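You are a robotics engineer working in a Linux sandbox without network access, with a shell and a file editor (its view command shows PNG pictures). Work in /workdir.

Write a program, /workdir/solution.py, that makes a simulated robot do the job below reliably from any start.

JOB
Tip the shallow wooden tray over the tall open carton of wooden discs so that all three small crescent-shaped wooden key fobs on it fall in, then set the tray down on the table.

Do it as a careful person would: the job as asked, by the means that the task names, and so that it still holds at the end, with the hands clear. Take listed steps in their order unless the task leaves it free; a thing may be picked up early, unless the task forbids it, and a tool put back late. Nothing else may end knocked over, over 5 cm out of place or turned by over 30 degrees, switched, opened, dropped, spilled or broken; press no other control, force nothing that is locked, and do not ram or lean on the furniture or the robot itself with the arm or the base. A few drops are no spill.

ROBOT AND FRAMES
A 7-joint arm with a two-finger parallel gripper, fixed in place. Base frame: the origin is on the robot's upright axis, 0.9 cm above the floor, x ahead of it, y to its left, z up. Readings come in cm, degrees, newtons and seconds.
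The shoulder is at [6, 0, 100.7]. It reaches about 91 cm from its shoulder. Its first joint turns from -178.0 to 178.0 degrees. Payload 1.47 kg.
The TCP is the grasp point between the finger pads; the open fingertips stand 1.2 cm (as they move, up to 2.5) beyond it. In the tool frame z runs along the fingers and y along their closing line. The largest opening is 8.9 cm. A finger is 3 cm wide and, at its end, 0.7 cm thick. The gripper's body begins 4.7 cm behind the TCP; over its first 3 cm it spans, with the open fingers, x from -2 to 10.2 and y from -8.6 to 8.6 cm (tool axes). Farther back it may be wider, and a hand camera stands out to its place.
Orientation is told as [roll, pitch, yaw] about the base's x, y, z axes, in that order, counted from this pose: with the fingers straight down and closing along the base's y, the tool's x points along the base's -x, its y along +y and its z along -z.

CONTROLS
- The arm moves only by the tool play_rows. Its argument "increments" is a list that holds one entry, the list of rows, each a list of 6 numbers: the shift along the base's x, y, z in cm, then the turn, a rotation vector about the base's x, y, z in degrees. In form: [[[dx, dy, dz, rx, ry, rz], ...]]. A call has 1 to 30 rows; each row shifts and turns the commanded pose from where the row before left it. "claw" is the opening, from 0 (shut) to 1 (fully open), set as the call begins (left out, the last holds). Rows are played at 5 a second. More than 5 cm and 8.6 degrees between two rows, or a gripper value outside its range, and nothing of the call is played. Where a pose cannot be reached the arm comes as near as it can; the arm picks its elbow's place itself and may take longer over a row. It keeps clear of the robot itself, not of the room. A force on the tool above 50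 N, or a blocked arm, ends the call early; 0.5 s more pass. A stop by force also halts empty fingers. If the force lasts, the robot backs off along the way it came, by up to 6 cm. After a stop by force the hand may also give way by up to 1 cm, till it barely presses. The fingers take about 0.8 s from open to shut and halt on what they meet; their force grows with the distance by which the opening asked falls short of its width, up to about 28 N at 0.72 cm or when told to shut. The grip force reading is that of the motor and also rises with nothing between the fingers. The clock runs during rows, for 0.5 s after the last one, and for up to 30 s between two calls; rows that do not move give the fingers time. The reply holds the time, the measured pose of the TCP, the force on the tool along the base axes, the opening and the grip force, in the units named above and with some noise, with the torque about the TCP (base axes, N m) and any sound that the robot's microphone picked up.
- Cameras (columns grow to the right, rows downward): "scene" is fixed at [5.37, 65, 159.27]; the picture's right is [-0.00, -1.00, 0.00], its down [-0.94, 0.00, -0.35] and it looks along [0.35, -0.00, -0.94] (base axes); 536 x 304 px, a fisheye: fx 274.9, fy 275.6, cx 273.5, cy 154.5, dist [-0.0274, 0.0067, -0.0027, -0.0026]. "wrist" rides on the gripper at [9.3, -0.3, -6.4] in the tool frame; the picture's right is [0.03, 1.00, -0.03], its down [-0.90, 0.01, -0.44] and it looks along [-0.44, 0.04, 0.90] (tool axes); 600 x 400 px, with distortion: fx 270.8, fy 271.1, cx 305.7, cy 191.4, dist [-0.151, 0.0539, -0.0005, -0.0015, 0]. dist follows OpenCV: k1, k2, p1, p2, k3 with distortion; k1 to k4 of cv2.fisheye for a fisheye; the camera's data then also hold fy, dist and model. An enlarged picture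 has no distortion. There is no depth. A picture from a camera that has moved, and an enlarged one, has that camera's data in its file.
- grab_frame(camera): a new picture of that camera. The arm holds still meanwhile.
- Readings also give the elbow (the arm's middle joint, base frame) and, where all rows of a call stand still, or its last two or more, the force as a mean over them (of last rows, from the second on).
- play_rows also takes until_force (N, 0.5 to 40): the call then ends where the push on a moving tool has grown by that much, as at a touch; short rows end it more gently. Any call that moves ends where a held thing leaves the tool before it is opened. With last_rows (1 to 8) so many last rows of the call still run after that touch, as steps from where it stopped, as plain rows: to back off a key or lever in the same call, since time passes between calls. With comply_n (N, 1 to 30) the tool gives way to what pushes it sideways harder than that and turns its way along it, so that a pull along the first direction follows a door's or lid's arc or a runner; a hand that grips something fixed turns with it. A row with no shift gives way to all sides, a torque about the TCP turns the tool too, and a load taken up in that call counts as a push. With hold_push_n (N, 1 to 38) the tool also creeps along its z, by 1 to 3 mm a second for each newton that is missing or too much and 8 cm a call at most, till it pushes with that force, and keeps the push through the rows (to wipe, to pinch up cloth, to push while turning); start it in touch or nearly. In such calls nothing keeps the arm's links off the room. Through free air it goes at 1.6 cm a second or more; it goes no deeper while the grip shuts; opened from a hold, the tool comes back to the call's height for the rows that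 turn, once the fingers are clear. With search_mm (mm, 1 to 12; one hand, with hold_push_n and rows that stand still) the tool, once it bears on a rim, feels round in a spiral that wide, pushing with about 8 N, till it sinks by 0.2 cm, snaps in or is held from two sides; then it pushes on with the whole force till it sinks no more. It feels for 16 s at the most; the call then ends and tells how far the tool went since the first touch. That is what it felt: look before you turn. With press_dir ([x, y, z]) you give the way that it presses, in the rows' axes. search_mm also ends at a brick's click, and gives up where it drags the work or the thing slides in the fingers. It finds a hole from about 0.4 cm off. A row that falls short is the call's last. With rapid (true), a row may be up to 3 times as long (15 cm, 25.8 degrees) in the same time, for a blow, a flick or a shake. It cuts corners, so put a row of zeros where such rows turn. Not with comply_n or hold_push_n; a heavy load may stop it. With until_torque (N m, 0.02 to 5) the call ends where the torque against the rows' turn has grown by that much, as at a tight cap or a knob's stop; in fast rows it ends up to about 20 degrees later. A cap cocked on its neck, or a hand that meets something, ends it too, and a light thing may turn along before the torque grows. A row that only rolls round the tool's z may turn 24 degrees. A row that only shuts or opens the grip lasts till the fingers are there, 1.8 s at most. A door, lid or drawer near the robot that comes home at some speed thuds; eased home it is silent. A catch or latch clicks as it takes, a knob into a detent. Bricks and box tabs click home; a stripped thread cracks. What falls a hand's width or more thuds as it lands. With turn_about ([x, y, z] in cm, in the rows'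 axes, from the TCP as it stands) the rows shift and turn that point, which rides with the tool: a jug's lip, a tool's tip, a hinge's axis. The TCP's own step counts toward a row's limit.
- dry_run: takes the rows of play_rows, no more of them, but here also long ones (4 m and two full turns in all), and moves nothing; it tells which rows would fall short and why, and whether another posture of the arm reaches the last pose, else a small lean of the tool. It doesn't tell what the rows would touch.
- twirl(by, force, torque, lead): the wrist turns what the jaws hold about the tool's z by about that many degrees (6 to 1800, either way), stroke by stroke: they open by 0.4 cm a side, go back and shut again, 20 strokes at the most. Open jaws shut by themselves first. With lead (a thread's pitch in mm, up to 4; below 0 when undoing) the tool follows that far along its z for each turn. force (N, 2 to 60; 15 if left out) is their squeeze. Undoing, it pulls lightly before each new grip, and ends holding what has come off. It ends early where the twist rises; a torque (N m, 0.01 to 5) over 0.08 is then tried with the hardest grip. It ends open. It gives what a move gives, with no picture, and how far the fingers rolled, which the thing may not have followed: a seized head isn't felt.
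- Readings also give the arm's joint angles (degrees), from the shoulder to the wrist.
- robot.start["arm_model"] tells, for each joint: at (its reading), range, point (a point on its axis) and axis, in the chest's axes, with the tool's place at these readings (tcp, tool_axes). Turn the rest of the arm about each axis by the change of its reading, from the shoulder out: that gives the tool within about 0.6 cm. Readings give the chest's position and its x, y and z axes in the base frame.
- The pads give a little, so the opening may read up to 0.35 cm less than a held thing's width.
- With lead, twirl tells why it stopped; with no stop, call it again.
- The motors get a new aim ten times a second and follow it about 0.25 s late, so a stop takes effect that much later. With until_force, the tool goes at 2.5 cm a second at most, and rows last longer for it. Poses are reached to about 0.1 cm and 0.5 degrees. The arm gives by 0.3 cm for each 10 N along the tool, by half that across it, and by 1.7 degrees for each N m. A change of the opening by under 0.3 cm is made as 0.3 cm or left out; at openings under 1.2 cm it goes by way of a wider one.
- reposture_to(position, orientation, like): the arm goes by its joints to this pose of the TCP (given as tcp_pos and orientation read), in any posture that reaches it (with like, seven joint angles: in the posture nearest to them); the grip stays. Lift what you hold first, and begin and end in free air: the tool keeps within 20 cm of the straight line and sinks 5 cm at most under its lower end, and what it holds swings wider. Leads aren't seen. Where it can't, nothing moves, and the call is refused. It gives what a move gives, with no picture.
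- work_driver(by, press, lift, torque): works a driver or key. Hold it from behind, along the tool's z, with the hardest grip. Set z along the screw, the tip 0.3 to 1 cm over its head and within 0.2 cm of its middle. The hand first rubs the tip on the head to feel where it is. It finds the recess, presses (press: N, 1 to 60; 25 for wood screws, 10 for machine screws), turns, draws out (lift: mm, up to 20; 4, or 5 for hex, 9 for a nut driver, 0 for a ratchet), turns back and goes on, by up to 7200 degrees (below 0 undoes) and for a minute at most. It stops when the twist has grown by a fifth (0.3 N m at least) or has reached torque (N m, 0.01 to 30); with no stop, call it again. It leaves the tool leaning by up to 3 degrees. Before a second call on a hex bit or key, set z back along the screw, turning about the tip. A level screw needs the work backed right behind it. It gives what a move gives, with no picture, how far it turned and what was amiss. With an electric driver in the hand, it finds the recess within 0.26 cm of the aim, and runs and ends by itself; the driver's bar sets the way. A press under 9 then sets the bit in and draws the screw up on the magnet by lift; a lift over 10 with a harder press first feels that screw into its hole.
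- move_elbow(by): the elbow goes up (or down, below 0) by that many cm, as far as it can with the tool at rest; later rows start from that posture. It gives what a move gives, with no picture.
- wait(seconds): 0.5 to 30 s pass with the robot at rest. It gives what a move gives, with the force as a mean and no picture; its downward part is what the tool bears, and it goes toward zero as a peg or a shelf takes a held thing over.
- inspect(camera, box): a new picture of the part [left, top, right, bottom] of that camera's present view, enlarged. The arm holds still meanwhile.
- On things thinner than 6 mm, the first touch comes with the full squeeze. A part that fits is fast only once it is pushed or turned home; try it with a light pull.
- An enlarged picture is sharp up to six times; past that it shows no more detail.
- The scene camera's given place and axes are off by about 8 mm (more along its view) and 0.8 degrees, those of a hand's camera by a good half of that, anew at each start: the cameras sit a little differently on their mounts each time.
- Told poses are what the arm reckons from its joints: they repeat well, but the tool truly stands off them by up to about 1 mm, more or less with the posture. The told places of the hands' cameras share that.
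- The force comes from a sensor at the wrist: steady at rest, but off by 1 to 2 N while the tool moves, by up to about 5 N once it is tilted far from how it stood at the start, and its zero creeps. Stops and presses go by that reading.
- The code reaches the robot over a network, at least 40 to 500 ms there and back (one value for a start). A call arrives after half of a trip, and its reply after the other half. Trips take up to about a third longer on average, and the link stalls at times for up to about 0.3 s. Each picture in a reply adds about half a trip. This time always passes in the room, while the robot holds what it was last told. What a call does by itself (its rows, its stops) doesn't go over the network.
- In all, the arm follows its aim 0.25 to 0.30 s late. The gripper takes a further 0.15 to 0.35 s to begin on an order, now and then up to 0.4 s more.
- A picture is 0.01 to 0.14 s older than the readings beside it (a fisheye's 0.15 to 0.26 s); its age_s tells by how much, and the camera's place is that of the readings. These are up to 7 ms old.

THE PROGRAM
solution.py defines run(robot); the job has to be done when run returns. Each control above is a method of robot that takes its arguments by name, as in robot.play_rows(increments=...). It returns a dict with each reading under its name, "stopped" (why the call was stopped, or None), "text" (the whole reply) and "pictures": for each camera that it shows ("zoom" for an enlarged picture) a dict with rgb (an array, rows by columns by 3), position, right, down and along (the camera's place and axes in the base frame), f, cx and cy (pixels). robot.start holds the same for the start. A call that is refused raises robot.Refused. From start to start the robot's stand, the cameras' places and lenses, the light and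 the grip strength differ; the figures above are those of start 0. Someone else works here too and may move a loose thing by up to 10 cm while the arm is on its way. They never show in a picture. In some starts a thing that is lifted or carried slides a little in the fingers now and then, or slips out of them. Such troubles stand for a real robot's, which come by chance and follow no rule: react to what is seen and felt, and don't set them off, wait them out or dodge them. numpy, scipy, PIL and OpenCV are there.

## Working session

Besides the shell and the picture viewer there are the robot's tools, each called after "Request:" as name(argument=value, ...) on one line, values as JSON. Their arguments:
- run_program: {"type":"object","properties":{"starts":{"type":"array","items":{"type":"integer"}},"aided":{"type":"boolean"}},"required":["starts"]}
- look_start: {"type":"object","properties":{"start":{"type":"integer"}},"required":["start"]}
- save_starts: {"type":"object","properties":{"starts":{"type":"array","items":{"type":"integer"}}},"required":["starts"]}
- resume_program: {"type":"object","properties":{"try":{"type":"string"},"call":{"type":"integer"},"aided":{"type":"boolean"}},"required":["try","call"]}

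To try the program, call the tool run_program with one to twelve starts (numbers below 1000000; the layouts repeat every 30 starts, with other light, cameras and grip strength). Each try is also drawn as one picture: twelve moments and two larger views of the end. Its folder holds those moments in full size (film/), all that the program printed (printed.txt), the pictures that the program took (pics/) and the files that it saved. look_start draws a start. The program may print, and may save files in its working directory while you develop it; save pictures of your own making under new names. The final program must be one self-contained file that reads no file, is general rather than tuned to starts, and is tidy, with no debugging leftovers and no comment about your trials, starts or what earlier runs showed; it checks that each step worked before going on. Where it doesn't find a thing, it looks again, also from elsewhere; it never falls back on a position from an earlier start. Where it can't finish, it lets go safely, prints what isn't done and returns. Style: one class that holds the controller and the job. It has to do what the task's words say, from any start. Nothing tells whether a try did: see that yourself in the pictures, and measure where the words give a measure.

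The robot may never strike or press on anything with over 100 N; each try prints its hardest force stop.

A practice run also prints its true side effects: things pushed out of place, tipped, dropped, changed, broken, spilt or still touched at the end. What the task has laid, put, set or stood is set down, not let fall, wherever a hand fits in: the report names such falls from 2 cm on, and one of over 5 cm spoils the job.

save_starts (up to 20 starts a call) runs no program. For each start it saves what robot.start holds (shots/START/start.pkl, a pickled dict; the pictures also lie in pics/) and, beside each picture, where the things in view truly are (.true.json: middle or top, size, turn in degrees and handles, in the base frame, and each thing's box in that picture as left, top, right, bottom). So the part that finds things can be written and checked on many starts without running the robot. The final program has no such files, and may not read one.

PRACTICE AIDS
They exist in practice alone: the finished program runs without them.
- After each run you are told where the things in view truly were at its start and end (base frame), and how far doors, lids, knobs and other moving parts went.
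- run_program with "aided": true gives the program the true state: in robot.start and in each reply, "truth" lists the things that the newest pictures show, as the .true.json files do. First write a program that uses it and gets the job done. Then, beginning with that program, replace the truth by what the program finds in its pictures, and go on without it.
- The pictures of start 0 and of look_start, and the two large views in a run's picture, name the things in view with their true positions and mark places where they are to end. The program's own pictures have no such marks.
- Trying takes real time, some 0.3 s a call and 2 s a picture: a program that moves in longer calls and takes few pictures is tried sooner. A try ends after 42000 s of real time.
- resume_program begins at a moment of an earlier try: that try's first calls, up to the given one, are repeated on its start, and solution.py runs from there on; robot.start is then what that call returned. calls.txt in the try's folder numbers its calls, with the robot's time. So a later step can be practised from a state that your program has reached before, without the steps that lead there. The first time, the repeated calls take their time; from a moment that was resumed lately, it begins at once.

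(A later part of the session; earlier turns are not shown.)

View /workdir/m_scene0.png

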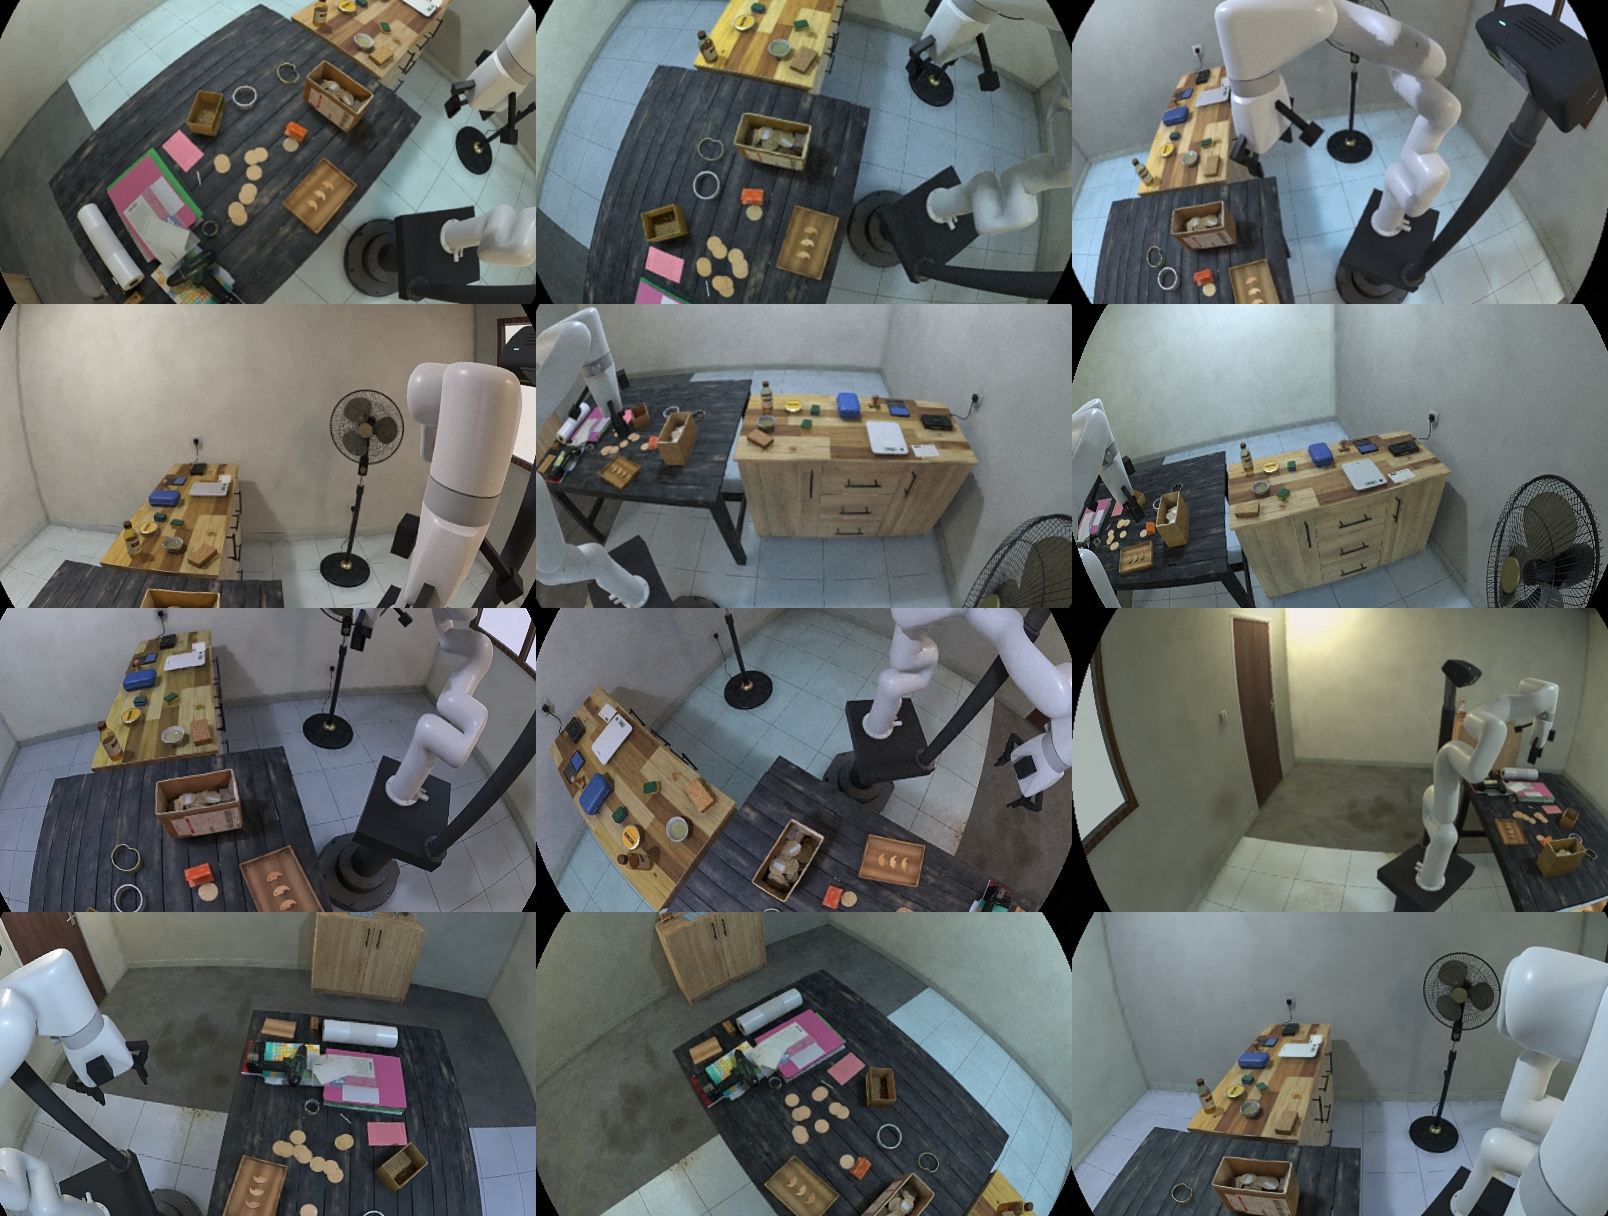

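View /workdir/m_wrist0.png

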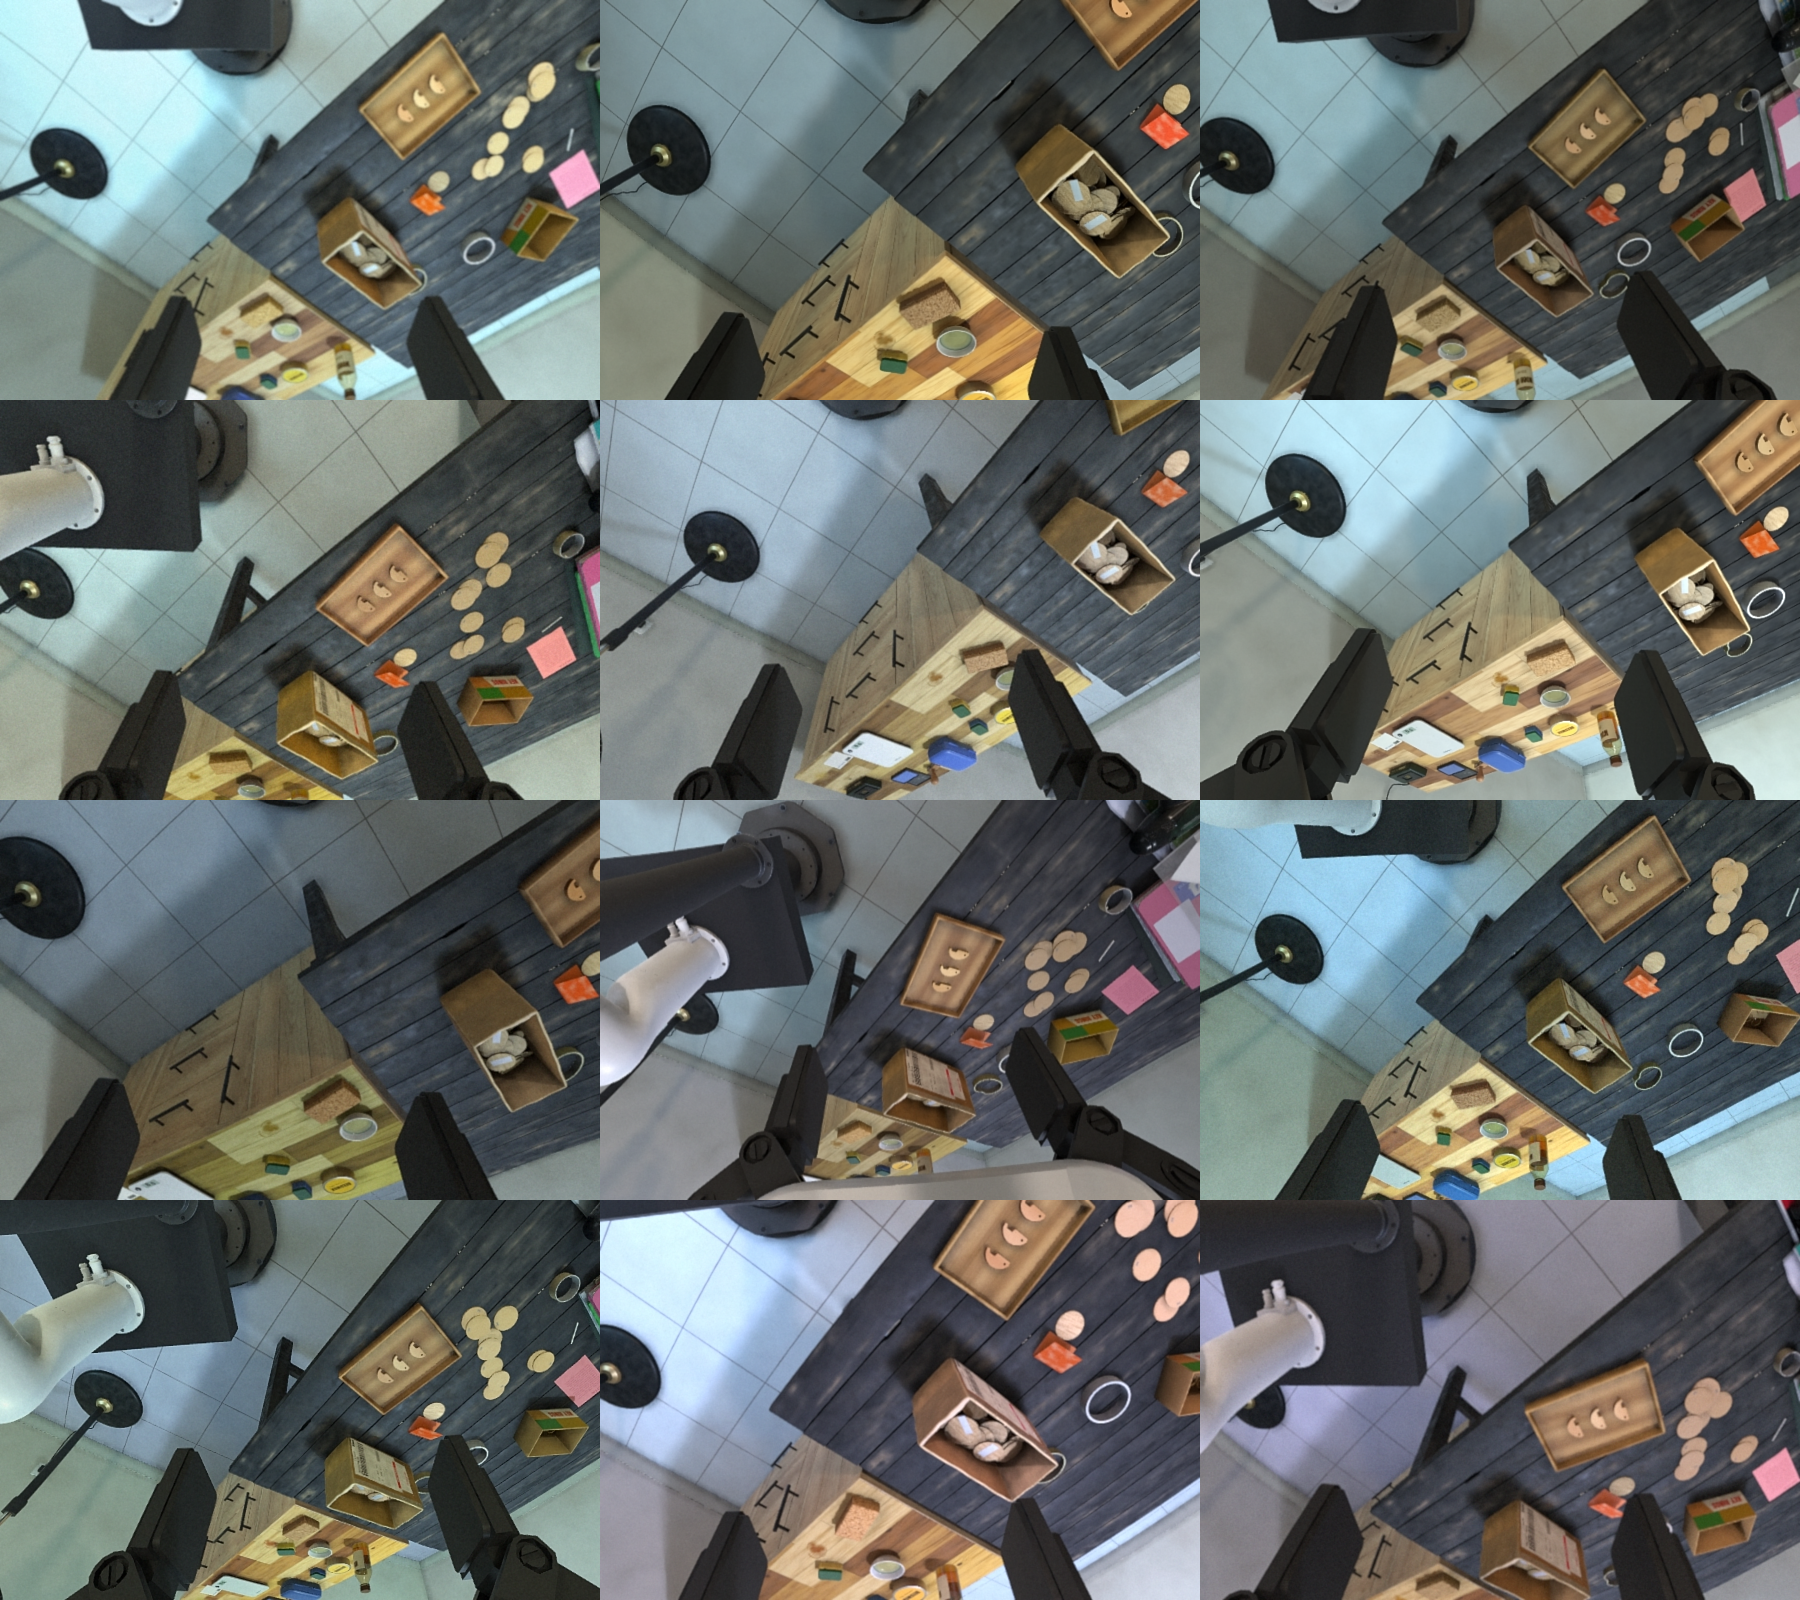

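```bash
cd /workdir; cat > cams.py <<'E'
import pickle,numpy as np
from scipy.spatial.transform import Rotation as Rot
np.set_printoptions(precision=2,suppress=True,linewidth=200)
R0=np.diag([-1.,1,-1])
A=[]
for s in range(40):
    d=pickle.load(open(f'shots/{s}/start.pkl','rb'))
    R=Rot.from_euler('xyz',d['orientation'],degrees=True).as_matrix()@R0
    w=d['pictures']['wrist']
    A.append(np.r_[R.T@(w['position']-d['tcp_pos']),R.T@w['along'],R.T@w['right'],w['f'],w['cx'],w['cy'],w['dist'][:2],d['joint angles']])
    assert w['rgb'].shape==(400,600,3) and w['model']=='radial'
A=np.array(A)
print(A.min(0));print(A.mean(0));print(A.max(0))
E
python3 cams.py
mkdir -p dev; cat > dev/base.py <<'E'
import pickle
import numpy as np, cv2
from scipy.spatial.transform import Rotation as Rot
np.set_printoptions(precision=2,suppress=True,linewidth=200)
R0=np.diag([-1.,1,-1])
def rot(ax,deg): 
    ax=np.asarray(ax,float); return Rot.from_rotvec(ax/np.linalg.norm(ax)*np.radians(deg)).as_matrix()
Z=np.array([0,0,1.])
def hd(a): return np.array([np.cos(np.radians(a)),np.sin(np.radians(a)),0])
class B:
    def __init__(s,robot):
        s.r=robot; s.last=robot.start; s.n=0
        s.p,s.R=s.pose()
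    def pose(s):
        return np.array(s.last['tcp_pos'],float),Rot.from_euler('xyz',s.last['orientation'],degrees=True).as_matrix()@R0
    def show(s,tag=''):
        l=s.last; print(tag,l['clock'],l['tcp_pos'],l['orientation'],'F',l['ft_force'],'M',l['moment'],'w',l['width'],l['grasp_force'],'J',l['joint angles'],l['stopped'],l.get('sound',''))
    def go(s,p=None,R=None,v=4.5,w=8,still=0,**kw):
        p=s.p if p is None else np.asarray(p,float); R=s.R if R is None else R
        d=p-s.p; rv=Rot.from_matrix(R@s.R.T).as_rotvec(degrees=True)
        n=max(1,int(np.ceil(max(np.linalg.norm(d)/v,np.linalg.norm(rv)/w))))
        rows=[list(map(float,np.r_[d,rv]/n))]*n+[[0.]*6]*still
        for i in range(0,len(rows),30):
            s.last=s.r.play_rows(increments=[rows[i:i+30]],**kw)
            if s.last['stopped']: break
        s.p,s.R=(p,R) if not s.last['stopped'] else s.pose()
        return s.last
    def snap(s,name=None,cam='wrist',box=None):
        r=s.r.grab_frame(camera=cam) if box is None else s.r.inspect(camera=cam,box=box)
        name=name or f'v{s.n:02d}'; s.n+=1
        pickle.dump(r,open(name+'.pkl','wb'))
        return r
E
cat > dev/e1.py <<'E'
def run(robot):
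    b=B(robot)
    T={t['name']:t for t in robot.start['truth']}
    tr=T['wooden drying tray']; ca=T['open carton']
    c=np.array(tr['centre']); 
    R=rot(Z,tr['yaw'])@rot([0,1,0],25)@R0
    cam=np.array([9.3,-0.3,-6.4])
    b.go(c+[0,0,24]-R@cam,R); b.show(); print(b.last['text']); print(b.last.keys(), b.last['pictures'].keys())
    r=b.snap(); print(r['text'])
    b.snap(box=[200,40,420,190])
    R=rot(Z,tr['yaw'])@rot([0,1,0],-25)@R0
    b.go(c+[0,0,7]-hd(tr['yaw'])*10,R); b.show()
    b.snap()
    c=np.array(ca['centre'])
    b.go(b.p+[0,0,20])
    R=rot(Z,ca['yaw'])@rot([0,1,0],25)@R0
    b.go(c+[0,0,28]-R@cam,R); b.show()
    b.snap()
    b.snap(cam='scene',box=[270,0,470,140])
E
cat dev/base.py dev/e1.py > solution.py
```

```text
[   8.44   -0.62   -6.7    -0.58   -0.06    0.81   -0.11    0.99   -0.09  267.4   287.    189.2    -0.19    0.02   36.5   -48.3   -30.1    69.8   -24.5    94.4  -146.2 ]
[   8.94    0.06   -6.35   -0.52    0.01    0.85    0.      1.     -0.01  314.71  301.09  199.22   -0.15    0.04   71.88  -17.86   -7.86   86.78   -4.24  110.11 -116.79]
[  9.59   0.65  -6.05  -0.44   0.07   0.9    0.11   1.     0.06 367.1  318.   212.    -0.11   0.06 128.4   -3.5    4.2  106.5    1.   125.1  -73.2 ]
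```

Request:
run_program(starts=[0], aided=true)

```text
start 0: the program ran to its end; ended at 11 s after 9 calls; force stops 0; side effects: none; picture: runs/003_start0/film.png
truly, at the start (base frame, cm): wooden drying tray middle [24.0, 50.3, 77.7], turned -43.0 degrees; open carton middle [56.0, 42.8, 83.3], turned -43.0 degrees; wooden key fob middle [24.0, 50.3, 77.5], turned 47.0 degrees; wooden key fob middle [21.1, 53.0, 77.5], turned 47.0 degrees; wooden key fob middle [26.9, 47.5, 77.5], turned 47.0 degrees
truly, at the end (base frame, cm): wooden drying tray middle [24.0, 50.3, 77.7], turned -43.0 degrees; open carton middle [56.0, 42.8, 83.3], turned -43.0 degrees; wooden key fob middle [24.0, 50.3, 77.5], turned 47.0 degrees; wooden key fob middle [21.1, 53.0, 77.5], turned 47.0 degrees; wooden key fob middle [26.9, 47.5, 77.5], turned 47.0 degrees; white tape strip middle [59.2, 43.7, 84.8], turned -41.0 degrees; white tape strip middle [53.7, 39.7, 84.7], turned 23.0 degrees; wide-taped wooden blank middle [59.5, 43.8, 84.6], turned -45.0 degrees; narrow-taped wooden blank middle [54.5, 39.4, 84.4], turned -43.0 degrees; wooden blank middle [57.0, 42.3, 83.9], turned 32.0 degrees; wooden blank middle [55.9, 40.1, 83.8], turned 28.0 degrees; wooden blank middle [56.9, 40.9, 83.7], turned 93.0 degrees; wooden blank middle [55.7, 39.1, 83.8], turned -5.0 degrees; wooden blank middle [56.1, 44.3, 84.2], turned 165.0 degrees; wooden blank middle [55.8, 42.0, 82.6], turned 14.0 degrees; wooden blank middle [60.9, 47.4, 83.3], turned -40.0 degrees
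 2.5 [28.42, 46.57, 91.96] [-0.2, 24.8, -42.9] F [0.3, 0.1, 0.8] M [-0.02, -0.01, 0.01] w 8.89 0.1 J [49.7, 9.7, 6.0, 116.2, 29.5, 54.3, -99.0] None 
clock: 2.5
tcp_pos: [28.42, 46.57, 91.96]
orientation: [-0.2, 24.8, -42.9]
ft_force: [0.3, 0.1, 0.8]
moment: [-0.02, -0.01, 0.01]
width: 8.89
grasp_force: 0.1
joint angles: [49.7, 9.7, 6.0, 116.2, 29.5, 54.3, -99.0]
elbow: [12.12, 8.0, 128.71]
joints allow a turn about the tool's z of: [280.0, -70.0]
chest position: [0.01, 0.01, 100.7]
chest axes: [[1.0, 0.0, 0.0], [0.0, 1.0, 0.0], [0.0, 0.0, 1.0]]
dict_keys(['stopped', 'text', 'clock', 'tcp_pos', 'orientation', 'ft_force', 'moment', 'width', 'grasp_force', 'joint angles', 'elbow', "joints allow a turn about the tool's z of", 'chest position', 'chest axes', 'truth', 'pictures']) dict_keys([])
taken
 5.2 [16.66, 57.12, 84.67] [0.1, -24.8, -43.3] F [-0.1, -0.3, 0.3] M [0.03, 0.0, 0.04] w 8.89 0.1 J [86.0, 41.4, 1.0, 77.6, -19.8, 78.3, -42.8] None 
 10.4 [57.85, 39.98, 101.72] [0.1, 22.3, -43.0] F [0.1, 0.3, 0.1] M [-0.04, 0.0, -0.01] w 8.89 0.0 J [28.6, 59.1, 2.8, 20.4, 19.8, 106.3, -102.2] None
```

```bash
cd /workdir; ls runs/003_start0 runs/003_start0/pics; cat > mont.py <<'E'
import sys,cv2,numpy as np
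out,cols,w=sys.argv[1],int(sys.argv[2]),int(sys.argv[3])
ims=[cv2.imread(f) for f in sys.argv[4:]]
h=int(w*ims[0].shape[0]/ims[0].shape[1])
ims=[cv2.resize(i,(w,h),interpolation=cv2.INTER_AREA if i.shape[1]>w else cv2.INTER_CUBIC) for i in ims]
while len(ims)%cols: ims.append(ims[0]*0)
cv2.imwrite(out,np.vstack([np.hstack(ims[i:i+cols]) for i in range(0,len(ims),cols)]))
E
python3 mont.py m.png 2 750 $(ls runs/003_start0/pics/*.png | grep -v 000_ | head -4)
```

```text
runs/003_start0:
calls.txt
film
film.png
pics
printed.txt
solution.py
v00.pkl
v01.pkl
v02.pkl
v03.pkl
v04.pkl

runs/003_start0/pics:
000_scene.json
000_scene.png
000_wrist.json
000_wrist.png
002_wrist.json
002_wrist.png
003_zoom.json
003_zoom.png
006_wrist.json
006_wrist.png
010_wrist.json
010_wrist.png
011_zoom.json
011_zoom.png
```

View /workdir/m.png

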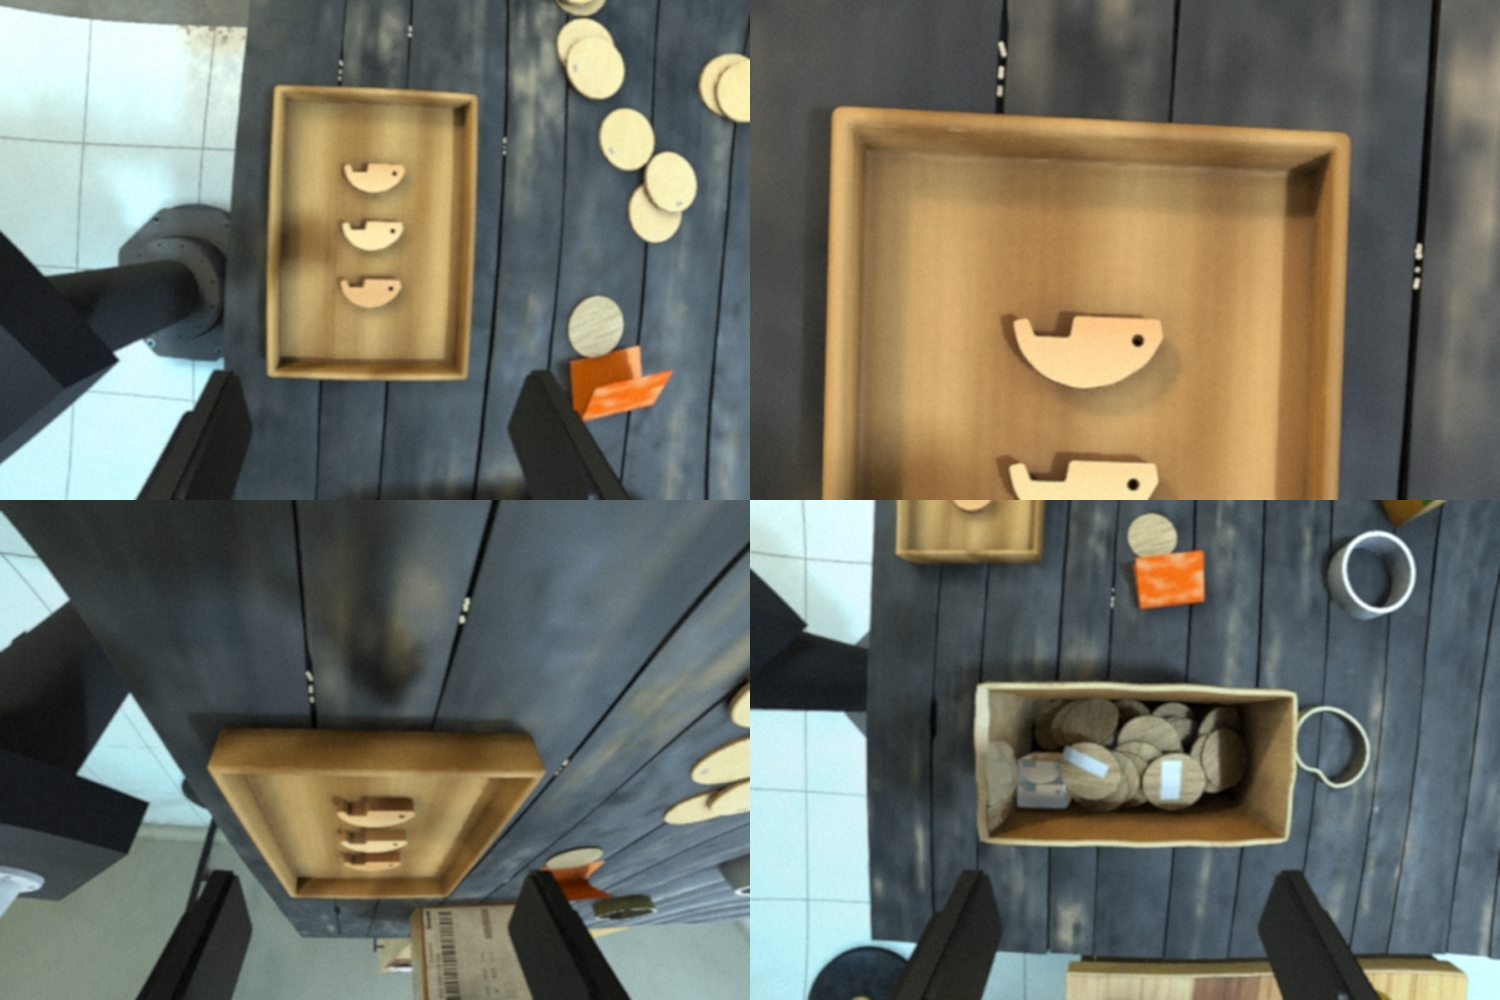

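```bash
cd /workdir; cat > dev/e2.py <<'E'
def tru(r,names=('tray','key fob','open carton')):
    for t in r.get('truth',[]):
        if any(n in t['name'] for n in names): print('      ',t['name'][-6:],t['centre'],t['yaw'],t['tilt'])
def run(robot):
    b=B(robot)
    T={t['name']:t for t in robot.start['truth']}
    tr=T['wooden drying tray']; ca=T['open carton']
    c=np.array(tr['centre']); z0=tr['foot_top_z'][0]; c[2]=z0
    al=25
    def ori(y): return rot(Z,y-90)@rot([0,1,0],al)@R0
    u=hd(tr['yaw']); v=hd(tr['yaw']+90)
    R=ori(tr['yaw'])
    g=c-u*9.75-v*0.6+Z*3.5
    b.go(g+Z*20,R,claw=0.35); b.show('hi'); tru(b.snap())
    b.go(g+Z*4); b.show('lo'); tru(b.snap())
    b.go(g+Z*1,still=2); b.show('lo')
    b.go(g-Z*1.5,v=0.2,until_force=3); b.show('touch'); print(b.last['text'])
    b.go(b.p+Z*0.2,still=3); b.show('up')
    b.go(claw=0,still=3); b.show('shut'); tru(b.snap())
    g=b.p.copy()
    b.go(g+Z*3,v=1,still=3); b.show('lift'); tru(b.snap())
    lip=R.T@(c+u*9.5+Z*2.2-g)
    b.go(g+Z*18,v=3,still=3); b.show('lift')
    cc=np.array(ca['centre']); cc[2]=ca['foot_top_z'][1]
    u2=hd(ca['yaw']); v2=hd(ca['yaw']+90)
    def pp(th):
        Rt=rot(v2,th)@ori(ca['yaw'])
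        return cc-u2*1.5+Z*(2+2.2*max(0,np.cos(np.radians(th))))-Rt@lip,Rt
    b.go(*pp(0),v=3,still=2); b.show('pre'); tru(b.snap())
    def arc(a0,a1,st):
        rows=[]
        for th in np.linspace(a0,a1,int(abs(a1-a0)/st)+1)[1:]:
            p,Rt=pp(th); rows.append(list(map(float,np.r_[p-b.p,Rot.from_matrix(Rt@b.R.T).as_rotvec(degrees=True)]))); b.p,b.R=p,Rt
        b.last=robot.play_rows(increments=[rows+[[0.]*6]*3]); b.show('th%d'%a1); tru(b.last)
        if 'sound' in b.last['text'] or 'thud' in b.last['text']: print(b.last['text'])
    b.snap(cam='scene')
    arc(0,45,5); arc(45,90,5); b.snap(); b.snap(cam='scene'); arc(90,105,3); arc(105,115,2.5); arc(115,130,2.5); b.snap(cam='scene')
    arc(130,0,6.5)
    b.go(g+Z*18,R); b.go(g+Z*2,still=2); b.show()
    b.go(g-Z*1,v=0.3,until_force=3); b.show('down')
    b.go(claw=0.35,still=3); b.go(b.p+Z*20); tru(b.snap())
E
cat dev/base.py dev/e2.py > solution.py
```

```text
(no output)
```

Request:
run_program(starts=[0], aided=true)

```text
start 0: the program ran to its end; ended at 52 s after 30 calls; force stops 0; side effects: none; picture: runs/004_start0/film.png
truly, at the start (base frame, cm): wooden drying tray middle [24.0, 50.3, 77.7], turned -43.0 degrees; open carton middle [56.0, 42.8, 83.3], turned -43.0 degrees; wooden key fob middle [24.0, 50.3, 77.5], turned 47.0 degrees; wooden key fob middle [21.1, 53.0, 77.5], turned 47.0 degrees; wooden key fob middle [26.9, 47.5, 77.5], turned 47.0 degrees
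truly, at the end (base frame, cm): wooden drying tray middle [23.9, 50.3, 77.7], turned -43.0 degrees; open carton middle [56.0, 42.8, 83.3], turned -43.0 degrees; wooden key fob middle [57.0, 38.5, 84.2], turned 53.0 degrees; sanded wooden disc middle [25.8, 72.4, 77.1], turned -42.0 degrees; sanded wooden disc middle [24.1, 73.1, 76.8], turned -42.0 degrees; sanded wooden disc middle [17.6, 75.4, 77.1], turned -36.0 degrees; sanded wooden disc middle [19.1, 76.3, 77.4], turned -35.0 degrees; sanded wooden disc middle [19.9, 76.3, 76.8], turned -39.0 degrees; sanded wooden disc middle [31.8, 70.9, 76.8], turned -45.0 degrees; sanded wooden disc middle [38.0, 69.0, 76.8], turned -94.0 degrees; wooden blank middle [41.4, 58.8, 76.8], turned -25.0 degrees; sanded wooden disc middle [36.9, 71.5, 77.1], turned -94.0 degrees; small tape roll middle [14.0, 84.3, 77.5], turned -85.0 degrees; folded sandpaper middle [46.1, 56.7, 77.6], its own corners [[42.2, 55.5, 76.6], [42.9, 55.0, 79.8], [46.4, 60.4, 79.8], [45.7, 60.8, 76.6]], 53% lying open; sanded wooden disc middle [34.4, 81.1, 76.8], turned -39.0 degrees; cordless drill middle [-3.3, 83.3, 80.6], turned -45.0 degrees
2.7, 46.2, 94.7] 47.0 46
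       ey fob [51.6, 47.0, 96.1] 47.0 46
       ey fob [53.6, 45.1, 93.3] 44.0 46
th90 28.0 [55.51, 42.52, 111.37] [-90.2, 0.0, -157.9] F [0.7, 0.2, -0.2] M [-0.16, -0.12, 0.05] w 0.48 26.9 J [-24.6, 57.7, 73.2, 84.1, 40.7, 61.4, -12.5] None 
       g tray [54.1, 44.6, 101.6] 102.0 90
       carton [56.0, 42.8, 83.3] -43.0 0
       ey fob [55.4, 46.5, 94.6] 49.0 91
       ey fob [57.1, 48.2, 93.6] 49.0 91
       ey fob [54.1, 45.1, 93.2] 48.0 91
th105 30.8 [59.11, 39.1, 110.31] [-103.8, -6.2, -157.2] F [1.0, 0.0, 0.0] M [-0.17, -0.18, 0.07] w 0.48 26.3 J [-25.5, 69.0, 74.3, 79.3, 43.9, 66.7, -11.6] None 
       g tray [55.9, 42.8, 101.5] 136.0 105
       carton [56.0, 42.8, 83.3] -43.0 0
       ey fob [59.5, 42.4, 84.7] 138.0 148
       ey fob [61.3, 43.0, 85.2] 51.0 117
       ey fob [57.0, 38.5, 84.2] 53.0 155
th115 32.9 [61.37, 36.98, 108.96] [-113.2, -10.3, -155.7] F [1.0, -0.3, 0.3] M [-0.22, -0.22, 0.04] w 0.48 26.7 J [-25.1, 76.1, 74.3, 75.6, 47.0, 70.5, -10.7] None 
       g tray [57.1, 41.7, 101.1] 137.0 115
       carton [56.0, 42.8, 83.3] -43.0 0
       ey fob [59.5, 42.4, 84.7] 138.0 148
       ey fob [61.3, 43.0, 85.2] 51.0 117
       ey fob [57.0, 38.5, 84.2] 53.0 155
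th130 35.4 [64.37, 34.26, 105.95] [-127.3, -15.8, -152.5] F [1.4, 0.1, 0.2] M [-0.2, -0.28, 0.11] w 0.48 27.2 J [-24.1, 86.2, 74.5, 70.8, 51.8, 75.3, -9.2] None 
       g tray [58.7, 40.2, 99.9] 137.0 130
       carton [56.0, 42.8, 83.3] -43.0 0
       ey fob [59.5, 42.4, 84.7] 138.0 148
       ey fob [61.3, 43.0, 85.2] 51.0 117
       ey fob [57.0, 38.5, 84.2] 53.0 155
th0 41.0 [40.44, 56.57, 95.75] [-0.5, 24.9, -133.5] F [0.0, 0.2, -0.5] M [0.01, 0.1, -0.01] w 0.53 27.3 J [32.4, 25.2, 31.9, 97.9, -29.1, 38.6, 31.9] None 
       g tray [47.9, 50.3, 93.1] -43.0 1
       carton [56.0, 42.8, 83.3] -43.0 0
       ey fob [59.5, 42.4, 84.7] 138.0 148
       ey fob [61.3, 43.0, 85.2] 51.0 117
       ey fob [57.0, 38.5, 84.2] 53.0 155
 45.0 [16.46, 56.55, 82.09] [-0.4, 24.9, -133.5] F [0.2, 0.2, -0.8] M [0.03, 0.1, 0.0] w 0.53 26.5 J [53.1, 25.6, 29.6, 118.2, -58.6, 29.1, 81.3] None 
down 47.5 [16.46, 56.57, 80.17] [-0.2, 25.0, -133.3] F [-0.2, 0.2, 0.5] M [0.0, -0.07, 0.05] w 0.48 26.9 J [54.9, 28.1, 27.3, 117.7, -62.5, 28.0, 84.7] stopped in row 9: the force on the tool changed by as much as was asked; the commanded pose now lies on the row's line, as far along as the tool got 
       g tray [23.9, 50.3, 77.7] -43.0 0
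       carton [56.0, 42.8, 83.3] -43.0 0
```

```bash
cd /workdir; grep -v -e 'ey fob' -e '^  .*carton' runs/004_start0/printed.txt | head -30 | cut -c1-260
```

```text
hi 4.2 [16.43, 56.6, 100.14] [0.0, 25.3, -132.8] F [0.4, -0.2, 0.1] M [0.02, 0.04, 0.03] w 3.17 0.1 J [42.8, 7.4, 42.9, 111.7, -28.6, 45.7, 54.4] None 
       g tray [24.0, 50.3, 77.7] -43.0 0
lo 6.0 [16.38, 56.58, 84.13] [0.2, 25.1, -132.8] F [-0.1, 0.0, 0.5] M [-0.02, -0.01, 0.0] w 3.17 0.1 J [51.3, 23.3, 32.2, 118.3, -55.5, 31.1, 77.9] None 
       g tray [24.0, 50.3, 77.7] -43.0 0
lo 7.5 [16.43, 56.57, 81.1] [0.2, 25.1, -132.8] F [0.1, 0.2, 0.4] M [-0.06, 0.03, 0.01] w 3.17 0.1 J [53.6, 27.0, 29.0, 117.9, -61.1, 29.1, 82.9] None 
touch 10.0 [16.49, 56.6, 79.96] [0.2, 25.1, -132.8] F [0.3, -0.2, 0.9] M [-0.04, 0.01, 0.01] w 3.19 0.2 J [54.5, 28.5, 27.8, 117.4, -63.2, 28.4, 84.7] stopped in row 9: the force on the tool changed by as much as was asked; the commanded pose now lies on the r
clock: 10.0
tcp_pos: [16.49, 56.6, 79.96]
orientation: [0.2, 25.1, -132.8]
ft_force: [0.3, -0.2, 0.9]
moment: [-0.04, 0.01, 0.01]
width: 3.19
grasp_force: 0.2
joint angles: [54.5, 28.5, 27.8, 117.4, -63.2, 28.4, 84.7]
elbow: [14.51, 16.11, 124.2]
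joints allow a turn about the tool's z of: [130.0, -260.0]
chest position: [0.01, 0.01, 100.7]
chest axes: [[1.0, 0.0, 0.0], [0.0, 1.0, 0.0], [0.0, 0.0, 1.0]]
stopped in row 9: the force on the tool changed by as much as was asked; the commanded pose now lies on the row's line, as far along as the tool got
up 11.5 [16.48, 56.58, 80.16] [0.2, 25.1, -132.8] F [0.0, -0.1, 0.1] M [0.0, 0.0, 0.01] w 3.17 0.0 J [54.4, 28.3, 28.0, 117.5, -62.9, 28.5, 84.4] None 
shut 13.6 [16.48, 56.59, 80.16] [0.1, 25.1, -132.9] F [0.0, -0.2, 0.3] M [-0.02, 0.05, -0.04] w 0.53 26.1 J [54.4, 28.3, 28.0, 117.5, -62.9, 28.4, 84.5] None 
       g tray [24.0, 50.4, 77.7] -43.0 0
lift 15.8 [16.42, 56.52, 83.12] [0.0, 25.1, -132.9] F [-0.1, 0.2, -1.0] M [0.03, 0.08, -0.01] w 0.53 26.4 J [52.1, 24.4, 30.9, 118.5, -57.2, 30.0, 79.5] None 
       g tray [24.0, 50.4, 80.6] -43.0 1
lift 18.4 [16.42, 56.55, 98.1] [-0.1, 25.1, -132.9] F [0.3, 0.3, -1.0] M [0.01, 0.12, 0.01] w 0.53 26.5 J [44.2, 8.7, 41.3, 113.5, -30.6, 43.3, 56.4] None 
pre 21.3 [40.37, 56.54, 95.64] [-0.1, 25.1, -132.9] F [0.1, -0.1, -0.8] M [0.07, 0.1, 0.02] w 0.53 26.6 J [32.0, 25.2, 32.4, 98.2, -29.9, 38.5, 32.0] None 
       g tray [47.9, 50.4, 93.0] -42.0 1
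th45 24.9 [45.23, 52.11, 108.26] [-47.9, 17.2, -151.3] F [0.4, 0.1, -0.8] M [-0.01, 0.06, 0.02] w 0.53 27.1 J [-10.0, 29.5, 65.4, 95.0, 21.1, 44.1, -3.0] None 
       g tray [49.3, 49.0, 99.5] -43.0 46
th90 28.0 [55.51, 42.52, 111.37] [-90.2, 0.0, -157.9] F [0.7, 0.2, -0.2] M [-0.16, -0.12, 0.05] w 0.48 26.9 J [-24.6, 57.7, 73.2, 84.1, 40.7, 61.4, -12.5] None 
```

View /workdir/runs/004_start0/film.png

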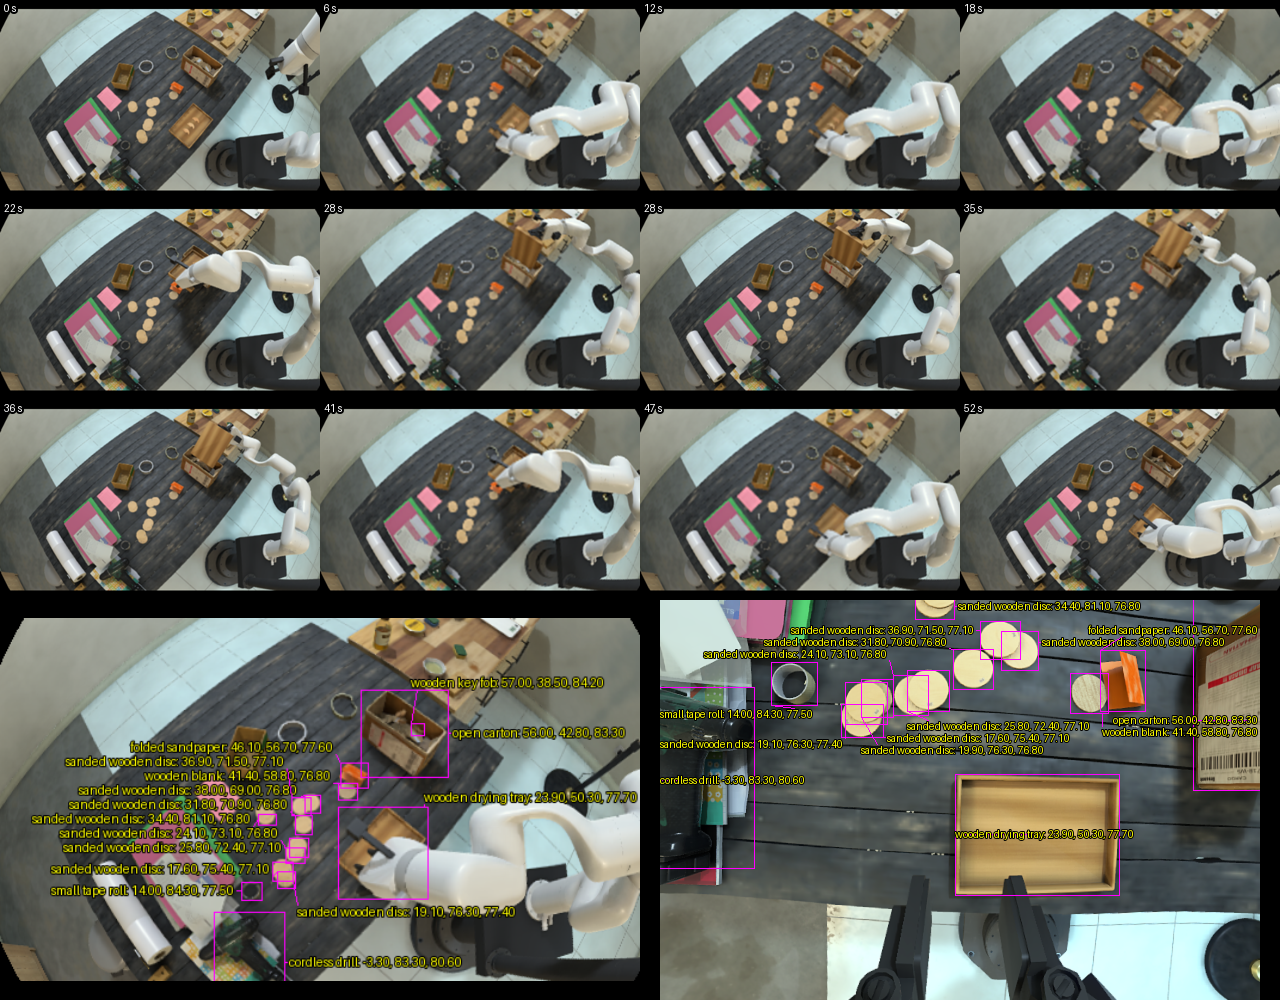

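```bash
cd /workdir; cat > dev/e3.py <<'E'
import sys
def tru(r,names=('tray','key fob','open carton')):
    print('      ',' | '.join(f"{t['name'][-4:]} {t['centre']} {t['yaw']:.0f} {t['tilt']}" for t in r.get('truth',[]) if any(n in t['name'] for n in names)))
    for t in r.get('truth',[]): T[t['name']]=t
T={}
def run(robot):
    old=sys.stdout; sys.stdout=open('log.txt','w')
    try: run2(robot)
    finally: sys.stdout.close(); sys.stdout=old
def run2(robot):
    b=B(robot); tru(robot.start)
    al=25
    def ori(y): return rot(Z,y-90)@rot([0,1,0],al)@R0
    cam=np.array([9,0,-6.4]); S=np.array([6,0,0.])
    h=np.degrees(np.arctan2(b.p[1],b.p[0]-6))
    def view(pos,y,name):
        R=ori(y); b.go(pos-R@cam,R,still=1); b.show(name); tru(b.snap(name))
    b.go(claw=1)
    view(S+hd(h)*53+Z*132,h-90+0.5,'s0')
    view(S+hd(58)*53+Z*132,58-90,'s1')
    ca=T['open carton']; view(np.array(ca['centre'])+Z*34-hd(ca['yaw']+90)*2,ca['yaw'],'ca')
    tr=T['wooden drying tray']; view(np.array(tr['centre'])+Z*32-hd(tr['yaw']+90)*2,tr['yaw'],'tr')
    for k in range(3):
        tr=T['wooden drying tray']
        c=np.array(tr['centre']); z0=tr['foot_top_z'][0]; c[2]=z0
        u=hd(tr['yaw']); v=hd(tr['yaw']+90)
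        R=ori(tr['yaw'])
        g=c-u*9.75-v*0.6+Z*3.5
        b.go(g+Z*5,R,claw=0.35,still=1); b.show('lo'); tru(b.snap('lo%d'%k))
        if np.linalg.norm(np.array(T['wooden drying tray']['centre'])-tr['centre'])<0.3: break
    b.go(g+Z*0.7,still=2); b.show('lo'); tru(b.last)
    b.go(g-Z*1.5,v=0.2,until_force=3); b.show('touch'); tru(b.last)
    b.go(b.p+Z*0.2,still=3); b.show('up')
    b.go(claw=0,still=3); b.show('shut'); tru(b.snap('shut'))
    g=b.p.copy()
    b.go(g+Z*3,v=1,still=3); b.show('lift'); tru(b.snap('lift'))
    lip=R.T@(c+u*9.5+Z*2.2-g)
    b.go(g+Z*9,v=3,still=3); b.show('lift'); tru(b.last)
    b.go(g+Z*17,v=3,still=3); b.show('lift'); tru(b.snap('high'))
    ca=T['open carton']
    cc=np.array(ca['centre']); cc[2]=ca['foot_top_z'][1]
    u2=hd(ca['yaw']); v2=hd(ca['yaw']+90)
    def pp(th):
        Rt=rot(v2,th)@ori(ca['yaw'])
        return cc-u2*2.5+Z*(2+2.2*max(0,np.cos(np.radians(th))))-Rt@lip,Rt
    b.go(*pp(0),v=3,still=2); b.show('pre'); tru(b.snap('pre'))
    def arc(a0,a1,st):
        rows=[]
        for th in np.linspace(a0,a1,int(abs(a1-a0)/st)+1)[1:]:
            p,Rt=pp(th); rows.append(list(map(float,np.r_[p-b.p,Rot.from_matrix(Rt@b.R.T).as_rotvec(degrees=True)]))); b.p,b.R=p,Rt
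        b.last=robot.play_rows(increments=[rows+[[0.]*6]*3]); b.show('th%d'%a1); tru(b.last)
        print([l for l in b.last['text'].split('\n') if l.split(':')[0] not in ('clock','tcp_pos','orientation','ft_force','moment','width','grasp_force','joint angles','elbow','chest position','chest axes',"joints allow a turn about the tool's z of")])
    arc(0,45,5); tru(b.snap('t45')); arc(45,90,5);  arc(90,125,3); tru(b.snap('t125'))
    arc(125,0,6.25); tru(b.snap('post'))
    b.go(g+Z*17,R); b.go(g+Z*2,still=2); b.show(); tru(b.last)
    b.go(g-Z*1,v=0.3,until_force=3); b.show('down')
    b.go(claw=0.35,still=3); b.go(b.p+Z*20); tru(b.snap('end'))
    view(np.array(ca['centre'])+Z*34-hd(ca['yaw']+90)*2,ca['yaw'],'ca2')
E
cat dev/base.py dev/e3.py > solution.py
```

```text
(no output)
```

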